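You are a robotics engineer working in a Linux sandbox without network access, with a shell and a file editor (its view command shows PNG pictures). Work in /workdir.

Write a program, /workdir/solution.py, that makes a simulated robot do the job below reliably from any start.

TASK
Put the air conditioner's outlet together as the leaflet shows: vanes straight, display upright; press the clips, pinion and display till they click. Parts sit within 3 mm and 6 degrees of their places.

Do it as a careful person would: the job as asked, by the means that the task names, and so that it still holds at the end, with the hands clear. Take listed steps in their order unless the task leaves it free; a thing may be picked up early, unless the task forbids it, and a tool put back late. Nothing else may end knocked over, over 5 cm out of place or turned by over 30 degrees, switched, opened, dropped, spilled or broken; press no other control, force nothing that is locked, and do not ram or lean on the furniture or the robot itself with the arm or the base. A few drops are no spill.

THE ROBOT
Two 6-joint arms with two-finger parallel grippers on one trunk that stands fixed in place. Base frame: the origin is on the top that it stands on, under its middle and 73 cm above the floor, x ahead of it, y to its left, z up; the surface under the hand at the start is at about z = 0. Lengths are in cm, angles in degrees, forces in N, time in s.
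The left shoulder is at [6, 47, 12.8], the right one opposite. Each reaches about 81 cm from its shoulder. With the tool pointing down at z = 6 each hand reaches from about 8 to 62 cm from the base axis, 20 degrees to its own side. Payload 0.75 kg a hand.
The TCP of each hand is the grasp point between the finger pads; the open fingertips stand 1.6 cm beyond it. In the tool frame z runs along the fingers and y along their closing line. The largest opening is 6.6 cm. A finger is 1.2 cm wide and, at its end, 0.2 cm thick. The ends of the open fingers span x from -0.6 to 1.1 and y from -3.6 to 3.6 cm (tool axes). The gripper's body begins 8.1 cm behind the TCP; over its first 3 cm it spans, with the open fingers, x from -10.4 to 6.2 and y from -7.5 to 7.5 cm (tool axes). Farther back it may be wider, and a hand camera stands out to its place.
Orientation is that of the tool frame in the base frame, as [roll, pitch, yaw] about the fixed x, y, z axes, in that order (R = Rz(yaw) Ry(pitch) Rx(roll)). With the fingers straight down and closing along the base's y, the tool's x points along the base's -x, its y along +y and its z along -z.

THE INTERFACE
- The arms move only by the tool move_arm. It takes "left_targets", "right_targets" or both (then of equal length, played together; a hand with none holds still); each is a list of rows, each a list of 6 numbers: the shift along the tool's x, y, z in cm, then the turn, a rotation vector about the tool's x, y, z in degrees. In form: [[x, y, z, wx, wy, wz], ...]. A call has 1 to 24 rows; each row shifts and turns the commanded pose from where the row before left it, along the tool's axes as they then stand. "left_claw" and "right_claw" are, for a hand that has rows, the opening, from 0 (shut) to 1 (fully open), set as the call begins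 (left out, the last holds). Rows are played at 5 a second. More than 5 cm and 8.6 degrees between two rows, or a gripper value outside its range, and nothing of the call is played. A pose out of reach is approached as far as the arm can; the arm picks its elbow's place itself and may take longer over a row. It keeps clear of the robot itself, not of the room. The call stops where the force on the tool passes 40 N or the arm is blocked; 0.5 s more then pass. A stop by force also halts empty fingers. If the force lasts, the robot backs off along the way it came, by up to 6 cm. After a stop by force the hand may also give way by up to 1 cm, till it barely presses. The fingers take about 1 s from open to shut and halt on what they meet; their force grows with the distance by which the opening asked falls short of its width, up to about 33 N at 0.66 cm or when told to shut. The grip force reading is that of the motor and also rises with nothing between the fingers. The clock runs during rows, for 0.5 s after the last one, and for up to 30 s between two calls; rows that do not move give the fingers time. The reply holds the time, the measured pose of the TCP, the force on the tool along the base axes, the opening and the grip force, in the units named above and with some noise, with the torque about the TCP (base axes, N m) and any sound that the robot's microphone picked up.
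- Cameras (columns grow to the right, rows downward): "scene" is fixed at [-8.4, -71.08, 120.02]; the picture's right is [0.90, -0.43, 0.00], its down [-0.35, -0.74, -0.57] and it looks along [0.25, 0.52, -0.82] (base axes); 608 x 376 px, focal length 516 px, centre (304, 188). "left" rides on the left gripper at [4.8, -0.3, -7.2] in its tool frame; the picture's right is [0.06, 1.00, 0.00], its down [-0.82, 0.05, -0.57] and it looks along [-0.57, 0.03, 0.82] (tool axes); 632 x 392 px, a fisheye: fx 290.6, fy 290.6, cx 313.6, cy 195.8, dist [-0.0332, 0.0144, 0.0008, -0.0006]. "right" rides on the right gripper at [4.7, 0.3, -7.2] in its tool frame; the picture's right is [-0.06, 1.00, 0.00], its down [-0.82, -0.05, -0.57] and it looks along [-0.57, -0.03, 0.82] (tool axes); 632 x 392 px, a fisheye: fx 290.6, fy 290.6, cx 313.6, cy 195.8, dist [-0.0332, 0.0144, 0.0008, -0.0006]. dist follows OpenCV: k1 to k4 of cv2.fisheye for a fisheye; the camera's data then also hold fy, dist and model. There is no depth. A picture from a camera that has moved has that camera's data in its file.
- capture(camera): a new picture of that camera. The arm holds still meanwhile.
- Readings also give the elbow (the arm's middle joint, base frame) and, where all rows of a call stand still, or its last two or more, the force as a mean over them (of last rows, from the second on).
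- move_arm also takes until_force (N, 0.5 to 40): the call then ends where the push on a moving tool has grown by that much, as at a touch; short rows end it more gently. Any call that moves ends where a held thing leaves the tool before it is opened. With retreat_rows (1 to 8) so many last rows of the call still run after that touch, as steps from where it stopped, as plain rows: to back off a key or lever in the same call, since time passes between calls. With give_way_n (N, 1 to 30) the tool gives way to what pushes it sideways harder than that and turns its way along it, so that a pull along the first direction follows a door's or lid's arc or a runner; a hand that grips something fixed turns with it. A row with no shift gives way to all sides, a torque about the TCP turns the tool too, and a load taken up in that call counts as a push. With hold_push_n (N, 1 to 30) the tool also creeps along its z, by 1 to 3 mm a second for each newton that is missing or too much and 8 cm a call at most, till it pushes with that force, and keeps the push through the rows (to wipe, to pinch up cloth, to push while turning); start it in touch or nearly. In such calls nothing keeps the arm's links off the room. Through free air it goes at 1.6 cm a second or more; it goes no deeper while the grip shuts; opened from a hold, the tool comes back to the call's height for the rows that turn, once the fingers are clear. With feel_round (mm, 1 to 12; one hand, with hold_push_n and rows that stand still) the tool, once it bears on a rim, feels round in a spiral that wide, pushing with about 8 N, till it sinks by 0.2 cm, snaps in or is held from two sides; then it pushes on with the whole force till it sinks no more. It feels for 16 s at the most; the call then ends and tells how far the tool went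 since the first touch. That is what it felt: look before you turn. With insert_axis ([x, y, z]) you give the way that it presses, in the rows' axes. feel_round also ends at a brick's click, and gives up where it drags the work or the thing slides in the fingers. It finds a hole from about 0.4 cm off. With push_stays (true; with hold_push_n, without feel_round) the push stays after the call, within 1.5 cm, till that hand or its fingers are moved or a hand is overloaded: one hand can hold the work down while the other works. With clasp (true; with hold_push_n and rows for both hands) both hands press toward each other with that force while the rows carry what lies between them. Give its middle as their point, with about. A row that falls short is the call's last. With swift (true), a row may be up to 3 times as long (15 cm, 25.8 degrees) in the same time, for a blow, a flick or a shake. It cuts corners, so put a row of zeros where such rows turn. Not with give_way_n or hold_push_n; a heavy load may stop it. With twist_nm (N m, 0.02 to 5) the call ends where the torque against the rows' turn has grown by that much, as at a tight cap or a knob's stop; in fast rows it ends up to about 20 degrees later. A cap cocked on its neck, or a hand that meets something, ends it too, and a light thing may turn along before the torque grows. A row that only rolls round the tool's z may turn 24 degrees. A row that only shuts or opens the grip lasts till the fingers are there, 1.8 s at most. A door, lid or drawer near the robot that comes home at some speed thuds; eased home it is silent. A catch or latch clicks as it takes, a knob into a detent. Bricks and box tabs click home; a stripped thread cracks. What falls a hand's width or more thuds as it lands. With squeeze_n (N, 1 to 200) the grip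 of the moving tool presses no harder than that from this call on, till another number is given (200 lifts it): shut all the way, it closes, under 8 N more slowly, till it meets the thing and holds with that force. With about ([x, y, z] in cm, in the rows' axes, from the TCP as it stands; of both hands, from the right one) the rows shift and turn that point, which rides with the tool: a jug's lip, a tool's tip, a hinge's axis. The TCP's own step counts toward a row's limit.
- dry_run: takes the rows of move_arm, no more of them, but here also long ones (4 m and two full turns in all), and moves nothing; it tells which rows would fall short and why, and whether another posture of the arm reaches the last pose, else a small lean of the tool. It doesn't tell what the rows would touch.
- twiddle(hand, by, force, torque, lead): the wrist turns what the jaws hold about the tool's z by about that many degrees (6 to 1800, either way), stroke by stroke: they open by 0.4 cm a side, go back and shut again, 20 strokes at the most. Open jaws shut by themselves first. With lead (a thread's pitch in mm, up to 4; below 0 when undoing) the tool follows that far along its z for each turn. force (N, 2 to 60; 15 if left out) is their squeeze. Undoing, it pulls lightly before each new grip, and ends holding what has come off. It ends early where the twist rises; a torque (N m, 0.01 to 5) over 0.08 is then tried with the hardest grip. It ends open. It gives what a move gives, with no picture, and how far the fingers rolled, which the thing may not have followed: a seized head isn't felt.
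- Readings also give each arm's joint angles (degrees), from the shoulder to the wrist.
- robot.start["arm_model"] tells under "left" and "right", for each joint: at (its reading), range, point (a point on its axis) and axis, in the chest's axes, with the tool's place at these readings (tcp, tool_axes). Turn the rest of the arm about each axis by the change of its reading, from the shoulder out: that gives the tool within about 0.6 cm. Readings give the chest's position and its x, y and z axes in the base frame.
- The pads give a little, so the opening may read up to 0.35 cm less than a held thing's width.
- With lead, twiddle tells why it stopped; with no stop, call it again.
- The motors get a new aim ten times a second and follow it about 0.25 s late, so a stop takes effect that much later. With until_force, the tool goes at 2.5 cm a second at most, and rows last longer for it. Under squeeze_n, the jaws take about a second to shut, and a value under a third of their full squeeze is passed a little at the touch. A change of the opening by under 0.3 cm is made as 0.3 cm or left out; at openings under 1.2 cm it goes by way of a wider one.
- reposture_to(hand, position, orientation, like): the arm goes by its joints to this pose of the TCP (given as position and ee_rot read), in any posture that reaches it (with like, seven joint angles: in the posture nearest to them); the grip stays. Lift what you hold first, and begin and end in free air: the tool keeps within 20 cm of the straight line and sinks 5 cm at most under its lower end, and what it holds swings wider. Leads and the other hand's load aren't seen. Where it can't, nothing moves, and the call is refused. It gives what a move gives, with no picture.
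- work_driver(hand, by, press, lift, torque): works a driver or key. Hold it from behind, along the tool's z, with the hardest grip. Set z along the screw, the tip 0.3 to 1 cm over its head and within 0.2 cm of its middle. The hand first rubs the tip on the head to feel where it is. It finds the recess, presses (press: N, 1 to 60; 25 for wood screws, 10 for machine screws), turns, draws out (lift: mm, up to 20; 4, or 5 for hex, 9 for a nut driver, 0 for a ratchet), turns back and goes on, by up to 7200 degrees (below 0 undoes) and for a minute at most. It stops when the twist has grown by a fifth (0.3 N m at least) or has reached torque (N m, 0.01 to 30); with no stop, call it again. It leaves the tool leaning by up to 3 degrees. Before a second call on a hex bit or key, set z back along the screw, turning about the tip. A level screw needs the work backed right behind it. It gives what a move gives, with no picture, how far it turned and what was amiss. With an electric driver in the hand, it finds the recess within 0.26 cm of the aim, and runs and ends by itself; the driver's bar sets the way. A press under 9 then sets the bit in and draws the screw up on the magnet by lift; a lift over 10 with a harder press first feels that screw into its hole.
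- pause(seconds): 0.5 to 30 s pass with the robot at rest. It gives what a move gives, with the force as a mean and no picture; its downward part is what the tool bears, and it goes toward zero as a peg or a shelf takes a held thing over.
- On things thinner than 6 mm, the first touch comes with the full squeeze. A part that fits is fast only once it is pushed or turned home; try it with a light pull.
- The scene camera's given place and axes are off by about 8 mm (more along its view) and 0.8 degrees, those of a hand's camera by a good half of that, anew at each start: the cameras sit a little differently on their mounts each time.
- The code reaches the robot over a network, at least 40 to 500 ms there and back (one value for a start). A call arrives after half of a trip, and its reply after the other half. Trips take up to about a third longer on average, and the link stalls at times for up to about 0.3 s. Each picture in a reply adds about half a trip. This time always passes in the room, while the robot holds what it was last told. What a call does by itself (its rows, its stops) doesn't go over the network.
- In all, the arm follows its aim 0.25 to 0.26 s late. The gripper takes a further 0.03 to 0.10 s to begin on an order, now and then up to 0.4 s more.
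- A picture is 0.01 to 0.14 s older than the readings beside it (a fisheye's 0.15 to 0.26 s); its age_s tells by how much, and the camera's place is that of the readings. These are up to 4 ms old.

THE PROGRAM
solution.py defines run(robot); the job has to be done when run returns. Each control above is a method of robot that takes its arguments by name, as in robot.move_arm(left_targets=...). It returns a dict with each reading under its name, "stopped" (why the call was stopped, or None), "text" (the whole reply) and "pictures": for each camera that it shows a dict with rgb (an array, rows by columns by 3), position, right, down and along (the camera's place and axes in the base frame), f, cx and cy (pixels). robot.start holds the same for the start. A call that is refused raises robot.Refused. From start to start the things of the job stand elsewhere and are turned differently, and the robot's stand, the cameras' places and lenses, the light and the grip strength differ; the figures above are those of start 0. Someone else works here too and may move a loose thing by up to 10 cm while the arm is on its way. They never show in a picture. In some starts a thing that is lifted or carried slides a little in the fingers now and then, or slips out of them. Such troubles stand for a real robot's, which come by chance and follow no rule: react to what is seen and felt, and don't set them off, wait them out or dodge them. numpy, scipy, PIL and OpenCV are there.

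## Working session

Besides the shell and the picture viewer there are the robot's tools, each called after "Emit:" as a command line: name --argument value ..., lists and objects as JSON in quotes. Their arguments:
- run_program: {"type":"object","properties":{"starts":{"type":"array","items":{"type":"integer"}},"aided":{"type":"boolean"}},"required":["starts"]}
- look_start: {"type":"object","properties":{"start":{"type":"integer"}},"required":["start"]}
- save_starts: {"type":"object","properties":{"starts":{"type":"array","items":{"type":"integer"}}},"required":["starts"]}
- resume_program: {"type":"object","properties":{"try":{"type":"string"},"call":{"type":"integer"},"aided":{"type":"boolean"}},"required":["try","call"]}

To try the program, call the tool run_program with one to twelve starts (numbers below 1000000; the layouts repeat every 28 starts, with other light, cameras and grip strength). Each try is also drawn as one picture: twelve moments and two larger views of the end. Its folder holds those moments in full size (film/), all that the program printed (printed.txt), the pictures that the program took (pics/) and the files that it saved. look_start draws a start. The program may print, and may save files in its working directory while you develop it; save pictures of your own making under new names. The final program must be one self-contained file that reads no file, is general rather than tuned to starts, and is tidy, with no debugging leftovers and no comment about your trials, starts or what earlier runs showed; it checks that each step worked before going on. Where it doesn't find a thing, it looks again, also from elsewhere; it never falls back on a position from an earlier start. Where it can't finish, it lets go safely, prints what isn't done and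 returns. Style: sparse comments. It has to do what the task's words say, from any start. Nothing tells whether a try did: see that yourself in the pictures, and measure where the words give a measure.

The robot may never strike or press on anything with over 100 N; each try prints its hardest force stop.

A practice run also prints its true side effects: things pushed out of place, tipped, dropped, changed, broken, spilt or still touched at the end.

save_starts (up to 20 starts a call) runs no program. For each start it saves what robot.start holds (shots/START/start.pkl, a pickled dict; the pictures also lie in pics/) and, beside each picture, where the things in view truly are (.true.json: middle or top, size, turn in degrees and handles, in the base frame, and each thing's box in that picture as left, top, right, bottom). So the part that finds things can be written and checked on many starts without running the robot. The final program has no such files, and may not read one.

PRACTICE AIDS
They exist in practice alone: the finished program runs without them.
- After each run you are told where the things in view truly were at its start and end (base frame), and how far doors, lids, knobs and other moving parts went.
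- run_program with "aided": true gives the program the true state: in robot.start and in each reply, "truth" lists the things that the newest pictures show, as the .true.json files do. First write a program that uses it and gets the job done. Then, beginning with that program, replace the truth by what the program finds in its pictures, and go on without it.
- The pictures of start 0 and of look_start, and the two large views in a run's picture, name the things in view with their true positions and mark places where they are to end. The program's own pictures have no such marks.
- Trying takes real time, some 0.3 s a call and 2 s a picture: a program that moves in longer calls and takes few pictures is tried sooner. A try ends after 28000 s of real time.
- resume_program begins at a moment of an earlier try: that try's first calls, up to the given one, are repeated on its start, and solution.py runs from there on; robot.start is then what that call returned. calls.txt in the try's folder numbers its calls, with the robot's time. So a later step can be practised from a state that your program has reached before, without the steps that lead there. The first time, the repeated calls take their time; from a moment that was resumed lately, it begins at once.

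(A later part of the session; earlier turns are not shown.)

```bash
cd /workdir && cat src/c_vision.py src/d_find.py
```

```text
# ---------------------------------------------------------------- pictures and edge fitting

class View:
    """A picture with the pose of its camera."""

    def __init__(self, picture, pose):
        self.rgb = np.asarray(picture['rgb'])
        self.focal = np.array([picture['f'], picture['fy']])
        self.centre = np.array([picture['cx'], picture['cy']])
        self.dist = np.array(picture['dist'])
        self.pose = pose
        self.size = np.array(self.rgb.shape[1::-1])
        self.covers = []

    @property
    @lru_cache(2)
    def image(self):
        return cv2.GaussianBlur(self.rgb.astype(np.float32), (0, 0), .6)

    @property
    @lru_cache(2)
    def slopes(self):
        """Colour gradients, relative to the brightness round about."""
        soft = cv2.GaussianBlur(self.image, (0, 0), 1.0)
        level = cv2.GaussianBlur(self.image.mean(2), (0, 0), 2.0)[..., None] + 25
        return [cv2.Sobel(soft, cv2.CV_32F, dx, 1 - dx) / level / 2 for dx in (1, 0)]

    @property
    def eye(self):
        return self.pose[:3, 3]

    def bend(self, t):
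        k, t = self.dist, t * t
        return 1 + t * (k[0] + t * (k[1] + t * (k[2] + t * k[3])))

    def project(self, points):
        back = inv(self.pose)
        x, y, z = back[:3, :3] @ np.reshape(points, (-1, 3)).T + back[:3, 3:]
        r = np.sqrt(x * x + y * y) + 1e-12
        t = np.arctan2(r, z)
        pixels = self.centre[:, None] + self.focal[:, None] * (t * self.bend(t) / r) * (x, y)
        return pixels.T.reshape(*np.shape(points)[:-1], 2)

    def rays(self, pixels):
        p = (np.asarray(pixels, float) - self.centre) / self.focal
        r = np.hypot(p[..., 0], p[..., 1]) + 1e-12
        t = r
        for _ in range(5):
            t = r / self.bend(t)
        return np.concatenate([p * (np.sin(t) / r)[..., None], np.cos(t)[..., None]], -1) @ self.pose[:3, :3].T

    def on_plane(self, pixels, z=0.0):
        d = self.rays(pixels)
        return self.eye + d * ((z - self.eye[2]) / np.minimum(d[..., 2], -1e-3))[..., None]

    def inside(self, pixels, margin=3):
        ok = ((pixels > margin) & (pixels < self.size - 1 - margin)).all(-1)
        return ok & (norm(pixels - self.centre, axis=-1) < self.size[0] / 2 - 8 - margin)

    def sample(self, pixels, image=None):
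        p = pixels.astype(np.float32)
        flat = p.reshape(-1, 2)
        pad = np.zeros((1000 - len(flat) % 1000, 2), np.float32)
        image = self.image if image is None else image
        out = cv2.remap(image, np.vstack([flat, pad]).reshape(-1, 1000, 2), None, cv2.INTER_LINEAR,
                        borderMode=cv2.BORDER_REPLICATE)
        return out.reshape(-1, *image.shape[2:])[:len(flat)].reshape(p.shape[:-1] + image.shape[2:])


def camera_pose(picture):
    T = move(picture['position'])
    T[:3, :3] = Rotation.from_matrix(np.array([picture['right'], picture['down'], picture['along']]).T).as_matrix()
    return T


class Outline:
    """The edges of some bodies that a view should show, with the contrast expected across each."""

    def __init__(self, view, bodies, others=(), limit=2500):
        parts = []
        for k, body in enumerate(bodies):
            s = body.shape
            look = apply(inv(body.pose), view.eye) - s.points
            f1, f2 = (look * s.n1).sum(1) > 0, (look * s.n2).sum(1) > 0
            i = np.flatnonzero(np.where(s.soft, f1 != f2, f1 | f2) & s.outer)
            parts.append((apply(body.pose, s.points[i]), s.tangents[i] @ body.pose[:3, :3].T, np.full(len(i), k), i))
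        points, tangents, owner, index = (np.concatenate(column) for column in zip(*parts))
        pixels = view.project(points)
        along = view.project(points + .01 * tangents) - pixels
        reach = norm(points - view.eye, axis=1)
        keep = np.flatnonzero(view.inside(pixels) & (norm(along, axis=1) * reach > .003 * view.focal[0]))
        keep = keep[::1 + len(keep) // limit]
        points, pixels, reach = points[keep], pixels[keep], reach[keep]
        normals = unit(along[keep])[:, ::-1] * (1, -1)
        scene = [*bodies, *others]
        n = len(keep)
        rays = view.rays(np.vstack([pixels, pixels + 1.2 * normals, pixels - 1.2 * normals]))
        depth, which, colour = cast(view.eye, rays, scene)
        depth, colour = depth.reshape(3, n), colour.reshape(3, n, 3)
        contrast = colour[1] - colour[2]
        step = np.clip(depth[2] - depth[1], -.8, .8)
        plain = norm(contrast, axis=1) < 8
        contrast[plain] = (colour[1] * np.where(abs(step) > .45, .1 * step, 0)[:, None])[plain]
        level = (colour[1] + colour[2]).mean(1) / 2 + 25
        good = (depth[0] > reach - .06) & (norm(contrast, axis=1) > 3) & (depth[1:].min(0) > reach - 1.2)
        covers = [c for c in view.covers if not any(c is b for b in bodies)]
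        if covers:
            wide = view.rays(np.vstack([pixels + 4 * normals, pixels - 4 * normals]))
            far, hit, _ = cast(view.eye, wide, covers)
            good &= ~((hit >= 0) & (far < np.tile(reach, 2) + .3)).reshape(2, n).any(0)
        self.view = view
        self.points, self.normals, self.pixels = points[good], normals[good], pixels[good]
        self.contrast, self.strength = unit(contrast[good]), (norm(contrast, axis=1) / level)[good]
        self.owner, self.index = owner[keep][good], index[keep][good]
        self.weight = np.clip(self.strength / .5, .3, 1)
        self.leeway = 1.2 + bodies[0].shape.rough * view.focal[0] / norm(bodies[0].middle - view.eye)

    def __len__(self):
        return len(self.points)

    def agreement(self, motions, most=200):
        """How well the picture's gradients follow the outline under each of many motions."""
        i = slice(None, None, 1 + len(self) // most)
        moved = self.points[i] @ motions[:, :3, :3].transpose(0, 2, 1) + motions[:, None, :3, 3]
        pixels = self.view.project(moved)
        gx, gy = (dot(self.view.sample(pixels, slope), self.contrast[i]) for slope in self.view.slopes)
        nx, ny = self.normals[i].T
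        across = np.maximum(gx * nx + gy * ny - .7 * abs(gx * ny - gy * nx), 0)
        return across / (across + .05 + .3 * np.minimum(self.strength[i], 1)) @ self.weight[i] / self.weight[i].sum()

    def candidates(self, span):
        """Up to three likely places of each edge along its normal: offsets (px) and qualities."""
        s = np.arange(-span - 1.5, span + 1.51, .5)
        profile = self.view.sample(self.pixels[:, None] + s[:, None] * self.normals[:, None])
        line, light = dot(profile, self.contrast[:, None]), dot(profile, np.ones(3) / 3)
        rise = line[:, 4:] - line[:, :-4]
        level = (light[:, 4:] + light[:, :-4]) / 2 + 25
        a, b, c = rise[:, :-2], rise[:, 1:-1], rise[:, 2:]
        relative = np.maximum(b - 2.5, 0) / level[:, 1:-1]
        quality = relative / (relative + .03 + .2 * np.minimum(self.strength, 1)[:, None]) * ((b >= a) & (b > c))
        offset = s[3:-3] + np.clip(.25 * (a - c) / np.minimum(a - 2 * b + c, -1e-6), -.25, .25)
        best = np.argsort(-quality, axis=1)[:, :3]
        return np.take_along_axis(offset, best, 1), np.take_along_axis(quality, best, 1)

    def match(self, found, shift, sigma):
        """Residuals to the most likely candidates, and their weights."""
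        offset, quality = found
        miss = offset - shift[:, None]
        likely = quality / (1 + (miss / sigma) ** 2) ** 2
        rows, best = np.arange(len(miss)), likely.argmax(1)
        return miss[rows, best], likely[rows, best] * self.weight

    def sensitivity(self, about):
        """Pixels along each normal per cm and per degree of a motion round `about`."""
        g = np.stack([((self.view.project(self.points + .001 * e) - self.pixels) * self.normals).sum(1) / .001
                      for e in (X, Y, Z)], 1)
        return np.hstack([g, np.radians(np.cross(self.points - about, g))])

    def support(self, behind=()):
        """The share of the outline that the picture bears out; the edges of the bodies `behind` count for little."""
        if len(self) < 8:
            return 0.0
        offset, quality = self.candidates(self.leeway + .8)
        weight = self.weight
        if behind:
            one, other = (cast(self.view.eye, self.view.rays(self.pixels + k * self.normals), behind)[2] for k in (-4, 4))
            weight = np.where(norm(one - other, axis=1) > 20, .1 * weight, weight)
        return float((np.minimum(quality / .55, 1) * (abs(offset) < self.leeway)).max(1) @ weight / weight.sum())


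def spread(pose, shift, tilt):
    """Covariance of a motion, from deviations (cm, degrees) along the axes of `pose`."""
    A = np.zeros((6, 6))
    A[:3, :3] = pose[:3, :3] * shift
    A[3:, 3:] = pose[:3, :3] * tilt
    return A @ A.T


def fit(view, bodies, about, cov, others=(), tries=0, spans=(7, 4, 2.5)):
    """The common motion of `bodies`, round `about` with prior `cov`, that lays their edges on the picture's.

    Returns the motion, the share of the outline borne out, and the covariance that is left.
    """
    def outline(v):
        D = nudge(v, about)
        return Outline(view, [Body(b.shape, D @ b.pose) for b in bodies], others)

    def refine(v):
        info = prior
        for span in spans:
            lines = outline(v)
            if len(lines) < 12:
                return 0.0, v, prior
            found, J, step = lines.candidates(span), lines.sensitivity(about + v[:3]), np.zeros(6)
            trust = min(.5, 150 / len(lines)) * (1.2 / lines.leeway) ** 2
            for sigma in np.linspace(span * .6, span * .3, 4):
                miss, w = lines.match(found, J @ step, sigma)
                info = (J.T * w * trust) @ J + prior
                step += np.linalg.solve(info, J.T @ (w * trust * miss) - prior @ (v + step))
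            v = gap(np.eye(4), nudge(step, about + v[:3]) @ nudge(v, about), about)
        return outline(v).support(), v, info

    prior = np.linalg.inv(cov)
    starts = [np.zeros(6)]
    lines = outline(starts[0]) if tries else ()
    if len(lines) >= 12:
        rng = np.random.default_rng(len(lines))
        root, pool = np.linalg.cholesky(cov), np.zeros((1, 6))
        for scale in (1.0, .35, .15):
            pool = np.vstack([pool, np.repeat(pool, 480 // len(pool), 0) + scale * rng.normal(size=(480, 6)) @ root.T])
            score = lines.agreement(nudges(pool, about)) - .002 * ((pool @ prior) * pool).sum(1)
            pool = pool[np.argsort(-score)[:12]]
        starts += list(pool[:3 * tries:3])
    support, v, info = max(map(refine, starts), key=lambda r: r[0] - .002 * r[1] @ prior @ r[1])
    return nudge(v, about), support, np.linalg.inv(info)


# ---------------------------------------------------------------- finding things by colour

def tones(rgb):
    """Redness, blueness and brightness, on a log scale."""
    c = np.log(np.asarray(rgb, np.float32) + 6)
    return np.stack([c[..., 0] - c[..., 1], c[..., 2] - c[..., 1], c[..., 1]], -1)


def likeness(seen, expected):
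    hue = np.sqrt(dot(expected[..., :2], expected))
    off = seen - expected
    along = dot(off[..., :2], expected) / (hue + .05)
    loose = .055 + .08 * hue + .1 * np.clip(4 - expected[..., 2], 0, 1)
    d = (off[..., 0] ** 2 + off[..., 1] ** 2 - .75 * along ** 2) / loose ** 2 + (off[..., 2] / .3) ** 2
    return 1 / (1 + (d / 6) ** 2)


GRID = np.stack(np.meshgrid(np.arange(-6, 66, .5), np.arange(-57, 54, .5), [0]), -1)[:, :, 0]


def rectangle(field, half, yaws):
    """The pose of the rectangle that best covers the positive part of a field over the table."""
    n = int(norm(half) + 4)
    spots = np.stack(np.meshgrid(*[np.arange(-n, n + .1, .5)] * 2, [0]), -1)[:, :, 0]
    best = []
    for yaw in yaws:
        outside = (abs(spots @ turn(Z, yaw)[:3, :2]) - half).max(-1)
        kernel = np.where(outside < 0, 1, -1.0 * (outside < 2.5))
        score = cv2.filter2D(field.astype(np.float32), -1, kernel, borderType=cv2.BORDER_CONSTANT)
        best.append((score.max(), move(GRID.reshape(-1, 3)[score.argmax()]) @ turn(Z, yaw)))
    return max(best, key=lambda b: b[0])[1]


def overhead(finders, colour, height):
    """Over the table: 1 where the pictures show this colour, -1 where they show bare table."""
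    total, count = 0, .01
    for finder in finders:
        pixels = finder.view.project(GRID + height * Z)
        seen = finder.view.sample(pixels, finder.maps)
        weight = finder.view.sample(pixels, finder.weight) * finder.view.inside(pixels)
        total = total + weight * (likeness(seen[..., :3], tones(colour)) * (1 - seen[..., 3]) - seen[..., 3])
        count = count + weight
    return total / count


class Finder:
    """Looks in one view for things that stand out from the table and the housing."""

    def __init__(self, view, tint, housing, known):
        self.view, self.known, self.rng = view, [housing, *known], np.random.default_rng(0)
        self.pixels = np.stack(np.meshgrid(*[np.arange(0., n, 2) for n in view.size]), -1)
        rays = view.rays(self.pixels.reshape(-1, 2))
        depth, which, colour = cast(view.eye, rays, self.known + view.covers)
        spot = (view.eye + rays * depth[:, None]).reshape(*self.pixels.shape[:2], 3)
        which, shade = which.reshape(spot.shape[:2]), tones(colour)[:, 2].reshape(spot.shape[:2])
        seen = tones(view.image) - tint
        coarse = seen[::2, ::2]
        near = view.inside(self.pixels, 4) & (norm(spot - view.eye, axis=-1) < 55) & \
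            (spot[..., :2] > GRID[0, 0, :2] - 2).all(-1) & (spot[..., :2] < GRID[-1, -1, :2] + 2).all(-1)
        table = near & (which < 0) & (coarse[..., 0] - coarse[..., 1] > .2)
        floor = near & (which == 0) & (abs(shade - tones(FLOOR)[2]) < .001)
        levels = np.r_[coarse[table, 2] - tones(TABLE)[2], coarse[floor, 2] - tones(FLOOR)[2], 0]
        seen[..., 2] -= np.median(levels)

        def full(mask):
            return cv2.resize(mask.astype(np.float32), tuple(view.size), interpolation=cv2.INTER_NEAREST)

        def shrunk(mask, n):
            return cv2.erode(mask.astype(np.uint8), np.ones((n, n), np.uint8)) > 0

        red, blue, bright = np.moveaxis(seen - (0, 0, tones(TABLE)[2]), -1, 0)
        d = (np.minimum(red - blue - .3 + .25 * np.clip(bright, 0, .5), 0) / .06) ** 2 + (np.minimum(red + blue + .03, 0) / .04) ** 2 \
            + (np.maximum(bright - .35, 0) / .15) ** 2 + (np.minimum(bright + .6, 0) / .2) ** 2
        usual = 1 / (1 + (d / 4) ** 2)
        if floor.sum() > 50:
            level = np.where(floor, coarse[..., 2], np.median(coarse[floor, 2]))
            level = full(cv2.medianBlur(np.clip(level * 40, 0, 255).astype(np.uint8), 25)) / 40
            d = ((seen[..., 2] - level) / .1) ** 2 + (norm(seen[..., :2] - tones(FLOOR)[:2], axis=-1) / .08) ** 2
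            usual = np.where(full(floor) > 0, 1 / (1 + (d / 4) ** 2), usual)
        self.open = shrunk(near & (which < 0), 3) | shrunk(floor, 3)
        self.ground = np.where(floor, spot[..., 2], 0)
        self.maps = np.dstack([seen, usual]).astype(np.float32)
        self.weight = full(self.open)

    def score(self, shape, poses, most=120):
        """For each pose, the share of the shape's outline that is filled with its colours, less that which is not."""
        points, normals, colours, areas = (a[:most] for a in shape.skin)
        turns = poses[:, :3, :3].transpose(0, 2, 1)
        points, normals = points @ turns + poses[:, None, :3, 3], normals @ turns
        look = self.view.eye - points
        shown = np.maximum(dot(look, normals), 0) * areas / dot(look, look) ** 1.5
        pixels = self.view.project(points)
        seen = self.view.sample(pixels, self.maps)
        like = likeness(seen[..., :3], tones(shaded(colours, normals[..., 2])))
        gain = ((like * (2 - seen[..., 3]) - 1) * shown * self.view.sample(pixels, self.weight)).sum(1)
        return gain / shown.sum(1) ** .5 / shown.sum(1).mean() ** .5

    def patches(self, shape, around, reach):
        """Groups of pixels that have the shape's colours and are unlike their surroundings."""
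        coarse = self.maps[::2, ::2]
        _, _, colours, areas = shape.skin
        kinds = [c for c in np.unique(colours, axis=0) if areas[(colours == c).all(1)].sum() > .1 * areas.sum()]
        like = np.max([likeness(coarse[..., :3], tones(shaded(c, np.array(up)))) for c in kinds for up in (0, 1)], 0)
        mask = (like * (1 - coarse[..., 3]) > .5) & self.open
        if around is not None:
            mask &= norm(self.view.on_plane(self.pixels, around[2]) - around, axis=-1) < reach
        count, labels = cv2.connectedComponents(cv2.dilate(mask.astype(np.uint8), np.ones((2, 2), np.uint8)))
        sizes = np.bincount(labels[mask], minlength=count)
        return [np.argwhere(mask & (labels == k)) for k in np.argsort(-sizes)[:10] if sizes[k] >= 6]

    def guesses(self, shape, stances, patch, n, prop):
        rng, (poses, odds) = self.rng, stances
        v = np.c_[np.zeros((n, 5)), rng.uniform(-180, 180, n)]
        poses = nudges(v, 0 * X) @ poses[rng.choice(len(poses), n, p=odds)]
        if prop:
            lean = np.c_[np.zeros((n, 3)), rng.normal(0, prop, (n, 2)), np.zeros(n)] * (rng.random((n, 1)) < .5)
            poses = nudges(lean, 0 * X) @ poses
        row, column = patch[rng.integers(len(patch), size=n)].T
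        poses[:, 2, 3] = self.ground[row, column] - (poses[:, 2, :3] @ shape.corners.T).min(1)
        points = (poses[:, :3, :3] @ shape.skin[0][rng.integers(len(shape.skin[0]), size=n), :, None])[..., 0]
        poses[:, :2, 3] = (self.view.on_plane(self.pixels[row, column], points[:, 2] + poses[:, 2, 3]) - points)[:, :2]
        return poses

    def climb(self, shape, poses, prop):
        size = np.array([.3, .3, .03 * prop, .3 * prop, .3 * prop, 25 / (1 + shape.radius)]) * (1 + shape.radius / 8)
        for scale in (1.5, 1, .7, .45, .3):
            poses = np.repeat(poses, 100 // len(poses), 0)
            v = self.rng.normal(size=(len(poses), 6)) * size * scale
            v[::10] = 0
            poses = nudges(v, poses[:, :3, :3] @ shape.centre + poses[:, :3, 3]) @ poses
            poses[:, 2, 3] -= np.minimum((poses[:, 2, :3] @ shape.corners.T).min(1) + poses[:, 2, 3], 0)
            scores = self.score(shape, poses)
            poses = poses[np.argsort(-scores)[:5]]
        return poses[0]

    def tally(self, body):
        """How well a body's colours match the picture's, and how much of it is in sight."""
        corners = self.view.project(apply(body.pose, body.shape.corners))
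        (u0, v0), (u1, v1) = corners.min(0), corners.max(0)
        pixels = np.stack(np.meshgrid(np.linspace(u0, u1, 45), np.linspace(v0, v1, 45)), -1).reshape(-1, 2)
        rays = self.view.rays(pixels)
        _, which, colour = cast(self.view.eye, rays, [body])
        pixels, rays, colour = pixels[which == 0], rays[which == 0], colour[which == 0]
        shown = self.view.inside(pixels) & (cast(self.view.eye, rays, [body, *self.known, *self.view.covers])[1] == 0)
        if shown.sum() < 10:
            return 0.0, 0.0
        return likeness(self.view.sample(pixels[shown], self.maps)[:, :3], tones(colour[shown])).mean(), shown.mean()

    def blue_bar(self, pose):
        """How blue the picture is where a display at `pose` has the bar under its digits."""
        seen = self.view.sample(self.view.project(apply(pose, DISPLAY.solids[2].centre + np.outer((-.3, 0, .3), Y))), self.maps)
        return (seen[:, 1] - seen[:, 0]).mean()

    def by_its_ends(self, pose):
        """Slides a flap along its length to where its ends show best. Returns its support and its pose."""
        steps, found = np.arange(-1, 1, .07), [(0, 0)]
        for anchor in range(-6, 7, 2):
            lines = Outline(self.view, [Body(FLAP_ENDS, pose @ move(anchor * Y))], self.known)
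            if len(lines) > 20:
                scores = lines.agreement(np.array([move(y * pose[:3, 1]) for y in steps]))
                found.append((scores.max() - .01 * abs(anchor), anchor + steps[scores.argmax()]))
        pose = pose @ move(max(found)[1] * Y)
        D, support, _ = fit(self.view, [Body(FLAP, pose)], pose[:3, 3], spread(pose, .1, .5), self.known, spans=(4, 2.5))
        ends = Outline(self.view, [Body(FLAP_ENDS, D @ pose)], self.known)
        return support * min(ends.support() * min(len(ends) / 40, 1) / .7, 1), D @ pose

    def search(self, shape, stances, prop=0, around=None, reach=0, most=3):
        """Sightings of a shape, the best first."""
        starts = []
        for patch in self.patches(shape, around, reach):
            poses = self.guesses(shape, stances, patch, int(np.clip(4 * len(patch), 150, 800) * (1 + bool(prop))), prop)
            scores = self.score(shape, poses, 70)
            starts.append((scores.max(), poses[np.argsort(-scores)[:10]]))
        found = []
        for _, poses in sorted(starts, key=lambda s: -s[0])[:most]:
            pose = self.climb(shape, poses, prop)
            if self.score(shape, pose[None], 400)[0] > .03:
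                found.append(self.check(shape, pose, prop))
                if found[-1].merit > .25:
                    found[-1] = max(found[-1], self.check(shape, turn(Z, 180, found[-1].middle) @ found[-1].pose, prop))
        return sorted(found, reverse=True)

    def check(self, shape, pose, prop=0, shift=.25, seated=False):
        """Fits a shape near a pose, and says how well the picture bears it out."""
        cov = spread(np.eye(4), [shift, shift, .1 + .05 * prop], [1 + .2 * prop, 1 + .2 * prop, 2 + 15 / shape.radius])
        D, support, _ = fit(self.view, [Body(shape, pose)], apply(pose, shape.centre), cov, self.known, 1 + 3 * (shift > .6), (4, 2.5))
        body = Body(shape, D @ pose)
        if shape is FLAP:
            support, body.pose = max((.4 * support, body.pose), self.by_its_ends(body.pose), key=lambda r: r[0])
        if shape is DISPLAY:
            body.pose = max(body.pose, body.pose @ HALF_TURN[0], key=self.blue_bar)
        match, shown = self.tally(body)
        sunk = 0 if seated else min(lowest([body]), clearance([body], self.known[:1]))
        return Sighting(body, support * match * min(1, shown / .6) * np.clip(1.6 + 2 * sunk, .5, 1), shown)


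class Sighting:
    def __init__(self, body, merit, shown):
        self.pose, self.middle, self.merit, self.shown = body.pose, body.middle, merit, shown

    def __lt__(self, other):
        return self.merit < other.merit
```

```bash
cd /workdir && cat src/e_arm.py src/f_bench.py
```

```text
# ---------------------------------------------------------------- one arm

STILL = [0.0] * 6


class Trouble(Exception):
    """A step has failed. `blame` is what it costs to try it the same way again."""

    def __init__(self, text, blame=3):
        super().__init__(text)
        self.blame = blame


class Arm:
    """An arm with soft joints. `pose` is where the tool truly is, as far as the pictures have told."""

    OPEN = 6.6

    def __init__(self, robot, side):
        self.robot, self.side = robot, side
        model = robot.start['arm_model'][side]
        points = np.array(model['point'])
        self.sign = np.sign(model['axis'][0][2])
        self.shoulder = points[1] + robot.start['chest position']
        self.upper, self.fore = norm(points[3] - points[1]), norm(points[5] - points[3])
        self.hand = norm(model['tcp'] - points[5])
        self.crook = angle(points[3] - points[1], Z) * np.sign(
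            np.cross(Z, points[3] - points[1]) @ model['axis'][1]) - model['at'][1]
        self.limits = np.delete(np.array(model['range'], float), 2, 0)
        self.fixes, self.offsets, self.learnt = [], np.zeros(6), None
        self.held, self.grip, self.support, self.tints = None, None, None, []
        self.drags, self.clicks = [6.0], 0
        self.read(robot.start)
        self.aim = self.q + self.slack(self.q).mean(0)
        self.mount = inv(self.chain(self.q)[0]) @ camera_pose(robot.start['pictures'][side])

    # kinematics

    def chain(self, q):
        """The tool's pose for joint angles q, and a point and an axis for each joint."""
        s, c = self.sign, np.radians(self.crook)
        links = [(Z * s, (0, 0, 0)), (Y, (self.upper * np.sin(c), 0, self.upper * np.cos(c))), (Y, (0, 0, 0)),
                 (Z * s, (0, 0, self.fore)), (Y, (0, 0, 0)), (Z * s, (0, 0, self.hand))]
        turns = Rotation.from_rotvec([axis * a for (axis, _), a in zip(links, q)], degrees=True).as_matrix()
        R, p, joints = np.eye(3), self.shoulder, []
        for (axis, link), step in zip(links, turns):
            joints.append((p, R @ axis))
            R = R @ step
            p = p + R @ link
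        T = move(p)
        T[:3, :3] = R
        return T, np.array(joints)

    def solve(self, T):
        """Joint angles for a pose, or for each of a stack of poses."""
        x, y, z = (T[..., :3, 3] - self.hand * T[..., :3, 2] - self.shoulder).T
        r, bearing = np.hypot(x, y), heading((x, y))
        far = np.clip(np.hypot(r, z), 8, self.upper + self.fore - .01)
        lean = np.arctan2(r, z) - np.arccos(np.minimum((self.upper ** 2 + far ** 2 - self.fore ** 2) / (2 * self.upper * far), 1))
        fore = np.degrees(np.arctan2(r - self.upper * np.sin(lean), z - self.upper * np.cos(lean)))
        M = (Rotation.from_euler('ZY', np.transpose([bearing, fore]), degrees=True).inv().as_matrix() @ T[..., :3, :3]).T
        lift = np.degrees(lean) - self.crook
        return np.transpose([self.sign * bearing, lift, fore - lift, self.sign * heading(M[2]),
                             np.degrees(np.arccos(np.clip(M[2, 2], -1, 1))), self.sign * heading((-M[0, 2], M[1, 2]))])

    def jacobian(self, q, about):
        joints = self.chain(q)[1]
        return np.vstack([np.radians(np.cross(joints[:, 1], about - joints[:, 0])).T, joints[:, 1].T])

    # what the readings miss: joint offsets, sag, a base offset and a smooth remainder

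    DEVIATION = np.array([2, 1.2, 1.2, 2.5, 2, 2.5] + [.6] * 4 + [1.2, 1.2, .1] + [.05] * 3 + [.3] * 3)
    REMAINDER = np.diag([.08] * 3 + [.2] * 3) ** 2

    def features(self, q):
        T, joints = self.chain(q + self.offsets)
        J = self.jacobian(q + self.offsets, T[:3, 3])
        lever = np.cross(T[:3, 3] - 11 * T[:3, 2] - joints[1:5, 0], -Z)
        sag = (lever * joints[1:5, 1]).sum(1) / (50, 30, 9, 9)
        return T, np.hstack([J, J[:, 1:5] * sag, np.eye(6)[:, :3], np.kron(np.eye(2), T[:3, :3])]) * self.DEVIATION

    def likeness(self, q):
        return np.exp(-((np.array([fix[0] for fix in self.fixes]) - q) ** 2).sum(1) / (2 * 25 ** 2))

    def learn(self, pose, cov):
        """Takes in that the tool is now at `pose`."""
        noise = cov + np.diag([.012] * 3 + [.04] * 3) ** 2
        apart = [fix for fix in self.fixes if abs(fix[0] - self.q).max() > 2.5]
        self.fixes = apart[:6] + apart[6:][-34:] + [(self.q, pose, noise)]
        self.digest()

    def digest(self):
        for _ in range(2 if len(self.fixes) < 8 else 1):
            if self.learnt:
                self.offsets = self.learnt[3][:6]
            poses, A = zip(*(self.features(fix[0]) for fix in self.fixes))
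            A = np.vstack(A)
            y = np.concatenate([gap(T, fix[1]) for T, fix in zip(poses, self.fixes)])
            y += A[:, :6] @ (self.offsets / self.DEVIATION[:6])
            K = A @ A.T + np.kron([self.likeness(fix[0]) for fix in self.fixes], self.REMAINDER)
            K = np.linalg.inv(K + block_diag(*[fix[2] for fix in self.fixes]))
            self.learnt = A, K, K @ y, A.T @ K @ y * self.DEVIATION
        self.pose = self.predict(self.q)

    def predict(self, q, doubt=False):
        T, a = self.features(q)
        cov = a @ a.T + self.REMAINDER
        if self.learnt:
            A, K, weights, _ = self.learnt
            k = a @ A.T + np.kron(self.likeness(q), self.REMAINDER)
            T = nudge(k @ weights - a[:, :6] @ (self.offsets / self.DEVIATION[:6]), T[:3, 3]) @ T
            cov = cov - k @ K @ k.T
        return cov if doubt else T

    def joints_for(self, T):
        q = self.solve(T) - self.offsets
        for _ in range(2):
            q = self.solve(T @ inv(self.predict(q)) @ self.chain(q)[0])
        return q

    def in_range(self, q, margin=0):
        lo = np.maximum(self.limits[:, 0] + 5, (-180, -180, 30, -110, 18, -180))
        hi = np.minimum(self.limits[:, 1] - 5, (180, 180, 165, 110, 180, 180))
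        return ((q > lo + margin) & (q < hi - margin)).all(-1)

    def strain(self, poses, opening):
        """How awkward it is to come down to each of these poses."""
        q, above = (self.solve(move(rise * Z) @ poses) - self.offsets for rise in (0, 5))
        reach, leeway = norm(poses[:, :2, 3] - self.shoulder[:2], axis=1), self.leeway(poses, opening)
        cost = (q[:, 5] / 110) ** 2 + (q[:, 3] / 60) ** 2 + np.maximum(abs(q[:, 2] - 97) - 37, 0) / 6 + (reach / 58) ** 4
        cost += 5 * np.maximum(1.3 - leeway, 0) ** 2
        return np.where(self.in_range(q, 4) & self.in_range(above, 4) & (leeway > -1.2), cost, np.inf)

    def leeway(self, poses, opening):
        """About how far the hand is from the zone round its base that the robot does not let it enter."""
        gaps = []
        for (z, radius, moves), side in product(((0, 12.1, 1), (-6.5, 14.9, 1), (-14.6, 19, 0)), (-1, 1)):
            y = side * (.3 + moves * np.asarray(opening)[..., None] / 2)
            p = poses[..., :3, 3] + z * poses[..., :3, 2] + y * poses[..., :3, 1] - (*self.shoulder[:2], 4.1)
            gaps.append(norm(np.maximum(p, (-np.inf, -np.inf, 0)), axis=-1) - radius)
        return np.min(gaps, 0)

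    def outward(self, T):
        return unit((T[:3, 3] - self.shoulder) * (1, 1, 0))

    def bearing(self, point):
        return heading(point[:2] - self.shoulder[:2])

    # moving

    def read(self, reply):
        self.reply = reply
        heard = ' '.join(line for line in reply.get('text', '').splitlines() if line.startswith('heard'))
        self.clicks += 'snap' in heard or 'click' in heard
        T = move(reply[self.side + '_position'])
        T[:3, :3] = Rotation.from_euler('xyz', reply[self.side + '_ee_rot'], degrees=True).as_matrix()
        q = np.delete(np.array(reply[self.side + '_joint angles'], float), 2)
        F = self.chain(q)[0]
        scale = np.repeat([.01, .06], 3)
        J = self.jacobian(q, F[:3, 3]) / scale[:, None]
        self.q = q + np.linalg.solve(J.T @ J + np.eye(6) / .06 ** 2, J.T @ (gap(F, T) / scale))
        self.pose = self.predict(self.q)
        self.width = reply[self.side + '_gripper_width']
        self.force = np.array(reply.get(self.side + '_mean force', reply[self.side + '_ft_force']), float)
        self.moment = np.array(reply[self.side + '_moment'], float)

    def slack(self, q):
        """How far each joint's aim lies from it while its angle shrinks, and while it grows."""
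        reach = self.upper * np.sin(np.radians(q[1] + self.crook)) + self.fore * np.sin(np.radians(q[1] + q[2]))
        return np.array([[-.08, -.038 * reach, -.66, -.08, -.1, -.05], [.08, -.007 * reach, 0, .08, .1, .05]])

    def rows(self, poses, pace=1.0):
        rows = []
        for A, B in zip(poses, poses[1:]):
            D = inv(A) @ B
            n = int(max(norm(D[:3, 3]) / 4.9, norm(rotvec(D)) / 8.5) / pace) + 1
            for i in range(n):
                shift = turn(rotvec(D), -i / n)[:3, :3] @ D[:3, 3] / n
                rows.append([float(v) for v in (*shift, *rotvec(D) / n)])
        return rows

    def send(self, rows, aim, free=True, **options):
        """Plays rows that end at the joint aims `aim`. Returns why they stopped, if they did."""
        for i in range(0, len(rows), 24):
            self.read(self.robot.move_arm(**{self.side + '_targets': rows[i:i + 24]}, **options))
            if self.reply['stopped']:
                self.aim = self.q
                return self.reply['stopped']
        self.aim = self.q + np.clip(aim - self.q, *self.slack(self.q) + [[-.3], [.3]]) if free else aim

    def play(self, path, pace=1.0, **options):
        """Follows a list of joint angles, taking up each joint's slack."""
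        aims, last = [self.aim], self.q
        lag = np.clip(self.aim - self.q, *self.slack(self.q))
        for q in path:
            lag = np.clip(lag + 8 * (q - last), *self.slack(q))
            aims.append(q + lag)
            last = q
        return self.send(self.rows([self.chain(q)[0] for q in aims], pace) + [STILL], aims[-1], **options)

    def line(self, T, step=1.0, start=None):
        """Joint angles along the straight way to T."""
        start = self.pose if start is None else start
        v = gap(start, T)
        n = int(max(norm(v[:3]) / step, norm(v[3:]) / (3 * step))) + 1
        return [self.joints_for(nudge(v * (i + 1) / n, start[:3, 3]) @ start) for i in range(n)]

    def shift(self, v, about, free=False):
        """Moves the aim, wherever it is, by the six numbers v."""
        aim = self.aim + self.joints_for(nudge(np.array(v, float), about) @ self.pose) - self.joints_for(self.pose)
        return self.send(self.rows([self.chain(q)[0] for q in (self.aim, aim)]) + [STILL] * 2, aim, free)

    @property
    def empty(self):
        return self.width < .06

    @property
    def barred(self):
        return "robot's body" in self.reply['text']

    @property
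    def burden(self):
        """The upward force on the tool that would account for the shoulder's torque."""
        origin, axis = self.chain(self.q)[1][1]
        lever = np.cross(axis, self.pose[:3, 3] - origin)
        return (lever @ self.force + 100 * axis @ self.moment) / lever[2]

    @property
    def push(self):
        return self.burden - np.percentile(self.drags[-60:], 70)

    def steer(self, T, point=PAD, step=.2, gain=.7, push=None):
        """Goes up or down to T in short steps, which the joints follow closely, each correcting the course.

        With `push` it ends where it is held back by that force. Returns the height that is left.
        """
        def miss():
            return gap(self.pose, T, apply(self.pose, point))

        way = np.sign(miss()[2])
        for _ in range(int(abs(miss()[2]) / step) + 10):
            v, before = miss(), self.q
            if way * v[2] < .04 or self.push > (push or 15):
                break
            v = np.r_[gain * v[:2], way * min(step, way * v[2] + .05), gain * v[3:]]
            if self.shift(v, apply(self.pose, point), not push) or self.barred:
                break
            if not push and ((self.q - before)[1:3] > (.15, .05)).all():
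                self.drags.append(self.burden)
        return -miss()[2]

    def relax(self):
        """Takes back the push on what the tool stands on."""
        for _ in range(4):
            if self.push > 1:
                self.shift([0, 0, (self.push + 2) / 25, 0, 0, 0], self.pose[:3, 3])

    def press(self, force, floor):
        """Pushes down ever harder, up to `force` and no lower than `floor`. Says whether something clicked."""
        heard = self.clicks
        for _ in range(24):
            if self.clicks > heard or self.force[2] > force or self.pose[2, 3] < floor[2, 3]:
                break
            if self.shift([0, 0, -.12, 0, 0, 0], self.pose[:3, 3]):
                break
        return self.clicks > heard

    def feel_round(self):
        """Lets the robot seek the hole in what it holds, from where that bears on a rim."""
        self.send([STILL] * 3, self.aim, hold_push_n=8, feel_round=2, insert_axis=(-self.pose[2, :3]).tolist())

    def rise(self, height):
        self.relax()
        return self.play(self.line(move(height * Z) @ self.pose, .5))

    def set_fingers(self, opening, squeeze=200):
        rows = [STILL] * int(3 + abs(opening - self.width) / 1.2)
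        claw = float(np.clip(opening / self.OPEN, 0, 1))
        self.send(rows, self.aim, False, squeeze_n=squeeze, **{self.side + '_claw': claw})

    def capture(self):
        self.read(self.robot.pause(seconds=.5))
        return View(self.robot.capture(camera=self.side)['pictures'][self.side], self.pose @ self.mount)


# ---------------------------------------------------------------- the bench: moving about and looking

def facing(yaw, lean=0.0):
    """Fingers down, then tipped by `lean` toward the heading `yaw`; the camera rides on the near side."""
    return turn(Z, yaw) @ turn(Y, 180 - lean)


def hand(pose, opening):
    return [Body(fingers_shape(round(opening, 2)), pose), Body(PALM, pose)]


class Bench:
    def __init__(self, robot):
        self.robot = robot
        self.left, self.right = self.arms = Arm(robot, 'left'), Arm(robot, 'right')
        self.housing = None
        self.fixtures = [Body(POLE, np.eye(4))] + [Body(ARM_BASE, move(*arm.shoulder[:2], 0)) for arm in self.arms]
        self.leaflet, self.flap_rest = Body(LEAFLET, move(42, 0, 0)), Body(FLAP_REST, move(100, 0, 0))
        self.fixtures.append(self.flap_rest)
        self.parts = [Part(kind) for kind in [VANES] * 8 + [BARS, BARS, FLAPS, CLIPS, CLIPS, MOTORS, PINIONS, DISPLAYS]]
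        self.tray, self.mishaps = None, []

    def things(self, but=None):
        held = [arm.held for arm in self.arms]
        parts = [p for p in self.parts if p.pose is not None and p is not but and p not in held]
        return [*filter(None, [self.housing]), *parts, *self.fixtures, self.leaflet]

    def load(self, arm, pose=None):
        pose = arm.pose if pose is None else pose
        return [Body(arm.held.shape, pose @ arm.grip)] if arm.held else []

    def room(self, arm, pose, opening=None):
        """How far the hand at `pose`, and what it holds, stay from everything else."""
        ours = hand(pose, round(arm.width if opening is None else opening)) + self.load(arm, pose)
        return min(lowest(ours), clearance(ours, self.things(), 3.0))

    def reaches(self, arm, pose):
        q = arm.joints_for(pose)
        return arm.in_range(q) and norm(arm.predict(q)[:3, 3] - pose[:3, 3]) < .2

    def swing(self, arm, A, B):
        """Joint angles for a way round the arm's own base, from pose A to pose B."""
        def polar(T):
            q = arm.joints_for(T)
            wrist = arm.chain(q)[1][4, 0] - arm.shoulder
            return np.r_[q[0], norm(wrist[:2]), wrist[2], q[3:]], q

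        (a, qa), (b, qb) = polar(A), polar(B)
        n = int(max(abs(qa - qb).max() / 7, norm(A[:3, 3] - B[:3, 3]) / 3)) + 2
        path = []
        for t in (1 - np.cos(np.linspace(0, np.pi, n + 1)[1:])) / 4 + np.linspace(0, .5, n + 1)[1:]:
            p = a + t * (b - a)
            q = arm.solve(move(arm.shoulder + (p[1], 0, p[2] - arm.hand)) @ facing(0))
            path.append(np.r_[p[0], q[1:3], p[3:]])
        return path

    def routes(self, arm, goal):
        def raised(T, height):
            low = lowest(hand(T, round(arm.width)) + self.load(arm, T))
            return move(0, 0, max(height - low, 0)) @ T

        def drawn(T, reach):
            now = norm(T[:2, 3] - arm.shoulder[:2])
            return move(arm.outward(T) * (np.clip(now, 0 if reach > 90 else 23, reach) - now)) @ T

        yield self.swing(arm, arm.pose, goal)
        for reach, ahead in ((99, 0), (42, 0), (30, 0), (99, 6)):
            for height in (5.5, 9.5, 13):
                A, B = raised(arm.pose, height), raised(goal, height)
                stops = [A, *(move(ahead * X) @ drawn(T, reach) for T in (A, B)), B]
                legs = [self.swing(arm, a, b) for a, b in zip(stops, stops[1:]) if norm(a - b) > .01]
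                yield arm.line(A, 2) + sum(legs, []) + arm.line(goal, 1.5, B)

    def route(self, arm, goal):
        """The first way to `goal` that keeps clear of things and of the robot."""
        ends = [(T[:3, 3], self.room(arm, T)) for T in (arm.pose, goal)]

        def clear(q, share):
            T = arm.predict(q)
            wanted = min([2.5] + [room - .15 + .4 * norm(T[:2, 3] - p[:2]) for p, room in ends])
            return q[4] > 8 and self.room(arm, T) >= min(wanted, share * wanted)

        for share in (1, .5):
            for path in self.routes(arm, goal):
                if all(clear(q, share) for q in path) and self.allowed(arm, path):
                    return [a + t * (b - a) for a, b in zip([arm.q, *path], path) for t in np.arange(share, 1.1, share)]

    def follow(self, arm, path):
        if path is None:
            raise Trouble('the %s arm has no free way' % arm.side, 20)
        if arm.play(path):
            raise Trouble('the %s arm was stopped on its way' % arm.side)

    def travel(self, arm, goal):
        self.park(self.arms[arm is self.left])
        self.follow(arm, self.route(arm, goal))

    def check_descent(self, arm, goal):
        if not self.allowed(arm, arm.line(move(1.5 * Z) @ goal, 2) + [arm.joints_for(move(-.8 * Z) @ goal)]):
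            raise Trouble('the %s arm would meet the robot' % arm.side, 20)

    def allowed(self, arm, path):
        poses = [arm.chain(q)[0] for q in [arm.q, *path[:-1][::-(1 + len(path) // 20)][::-1], path[-1]]]
        rows = [[float(v) for v in (*D[:3, 3], *rotvec(D))] for D in (inv(A) @ B for A, B in zip(poses, poses[1:]))]
        return "robot's body" not in self.robot.dry_run(**{arm.side + '_targets': rows})['text']

    def rest(self, arm):
        return move(arm.shoulder + (24, 0, 5)) @ facing(0)

    def park(self, arm):
        if norm(arm.pose[:3, 3] - self.rest(arm)[:3, 3]) > 6:
            self.follow(arm, self.route(arm, self.rest(arm)))

    def overlook(self, arm, point, distance, yaw=None, lean=0):
        """Brings the hand to where its camera has `point` in plain view."""
        self.park(self.arms[arm is self.left])
        radial, attempts = arm.bearing(point), 0
        yaw = radial if yaw is None else yaw
        for extra, swerve in product((0, 10, 20, 30, 40), (0, 30, -30, 60, -60, 90, -90)):
            T = turn(apply(turn(Z, radial), Y), -extra) @ facing(yaw + swerve, lean)
            T = move(point - apply(T, arm.mount[:3, 3] + distance * unit((-.25, 0, 1)))) @ T
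            if attempts < 8 and self.reaches(arm, T) and self.room(arm, T) > 1.5:
                attempts += 1
                path = self.route(arm, T)
                if path:
                    return self.follow(arm, path)
        raise Trouble('the %s camera cannot be brought over (%.0f, %.0f)' % (arm.side, *point[:2]))

    def look(self, arm):
        """A picture from the hand. Where the housing shows in it, the arm learns where it truly is."""
        view = arm.capture()
        view.covers = hand(arm.pose, arm.width)[:1] + self.load(arm)
        if self.housing is None:
            return view
        others = [b for b in self.things() if b is not self.housing]
        if len(Outline(view, [self.housing], others)) > 150:
            cov = arm.predict(arm.q, doubt=True) + np.diag([.06] * 3 + [.2] * 3) ** 2
            unsure = np.trace(cov[:3, :3]) > .25 ** 2
            D, support, left = fit(view, [self.housing], arm.pose[:3, 3], cov, others, tries=4 * unsure)
            if support > (.62 if unsure else .52):
                arm.learn(inv(D) @ arm.pose, left)
                view.pose = arm.pose @ arm.mount
                view.covers = hand(arm.pose, arm.width)[:1] + self.load(arm)
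                if len(arm.tints) < 6:
                    arm.tints.append(self.tint(view))
        return view

    def tint(self, view):
        """The camera's colour cast, from how it shows the housing."""
        points = apply(self.housing.pose, HOUSING.skin[0][HOUSING.skin[1][:, 2] > .9])
        pixels = view.project(points)
        _, which, colour = cast(view.eye, unit(points - view.eye), self.things() + view.covers)
        shown = view.inside(pixels) & (which == 0)
        return np.median(tones(view.sample(pixels[shown])) - tones(colour[shown]), 0) * (1, 1, 0)

    # calibration

    def fit_mount(self, arm):
        """Finds the camera's true place on the hand from the outline of the fingers at several openings."""
        def explain(shots):
            mount, cov, supports = arm.mount, spread(np.eye(4), .45, .35), []
            for view, fingers in shots:
                view.pose = arm.pose @ mount
                D, support, left = fit(view, [Body(fingers, arm.pose)], view.eye, cov, tries=0 if supports else 4)
                mount, cov = inv(arm.pose) @ inv(D) @ view.pose, left + spread(np.eye(4), .01, .02)
                supports.append(support)
            return np.mean(supports), mount

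        for least in (.87, .8, .7):
            shots = []
            for opening in (4, 2, .6, arm.OPEN):
                arm.set_fingers(opening)
                shots.append((arm.capture(), fingers_shape(round(arm.width, 2))))
            support, mount = max((explain(shots[i:] + shots[:i]) for i in range(4)), key=lambda r: r[0])
            if support > least:
                arm.mount = mount
                return
            self.travel(arm, turn(Z, -20 * arm.sign, arm.shoulder) @ arm.pose)
        raise Trouble('the %s camera could not be calibrated' % arm.side)

    def spot_housing(self, view):
        """The likeliest pose of the housing: the patch of its size that is least like the table."""
        points = GRID + Z
        pixels = view.project(points)
        colour = view.sample(pixels)
        hidden = cast(view.eye, unit(points.reshape(-1, 3) - view.eye), view.covers)[1].reshape(GRID.shape[:2]) >= 0
        warmth = (colour[..., 0] - colour[..., 2]) / (colour[..., 0] + colour[..., 2] + 10)
        seen = view.inside(pixels) & ~hidden & (colour.mean(-1) > 45) & (abs(GRID - (25, 0, 0)) < (25, 40, 1)).all(-1)
        cold, warm = np.percentile(warmth[seen], (8, 70))
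        return rectangle(np.clip((cold + warm - 2 * warmth) / (warm - cold), -1, 1) * seen, (6.42, 20.2), range(-20, 21, 2))

    def find_housing(self, arm):
        for y, yaw, distance in ((0, 20, 32), (6, 35, 30), (-3, 5, 34), (3, 50, 28)):
            self.overlook(arm, np.array([24, -arm.sign * y, 0]), distance, arm.sign * yaw)
            view = arm.capture()
            view.covers = hand(arm.pose, arm.width)[:1]
            guess = self.spot_housing(view)
            D, support, left = fit(view, [Body(HOUSING, guess)], guess[:3, 3], spread(np.eye(4), [.8, .8, 1.2], [3, 3, 2]), tries=6)
            if support > .65:
                seen = D @ guess
                if self.housing is None:
                    self.housing = Body(HOUSING, flat(seen))
                arm.learn(self.housing.pose @ inv(seen) @ arm.pose, spread(np.eye(4), .15, .3))
                return
        raise Trouble('the housing was not found')

    def calibrate(self, arm):
        self.fit_mount(arm)
        self.find_housing(arm)
        stations = [(8, 26, 20, 0), (16, 22, 70, 0), (16, 20, -20, 0), (12, 24, 40, 30), (5, 18, 110, 0), (0, 18, 60, 25),
                    (18, 18, 20, -20), (10, 17, 0, 0)]
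        for y, distance, yaw, lean in stations:
            with suppress(Trouble):
                self.overlook(arm, apply(self.housing.pose, (0, -arm.sign * y, 0)), distance, arm.sign * yaw, lean)
                self.look(arm)
        if len(arm.fixes) < 4:
            raise Trouble('the %s arm could not be calibrated' % arm.side)

    def settle_frame(self):
        """Shifts all that is known so that the arms' bases stand where the robot says they do."""
        a, b = (arm.shoulder + arm.learnt[3][10:13] for arm in self.arms)
        told = (self.left.shoulder + self.right.shoulder) / 2
        W = move(*told[:2], 0) @ turn(Z, 90 - heading(a - b)) @ move(*-(a + b)[:2] / 2, 0)
        self.housing.pose = W @ self.housing.pose
        for arm in self.arms:
            arm.fixes = [(q, W @ pose, noise) for q, pose, noise in arm.fixes]
            arm.digest()
```

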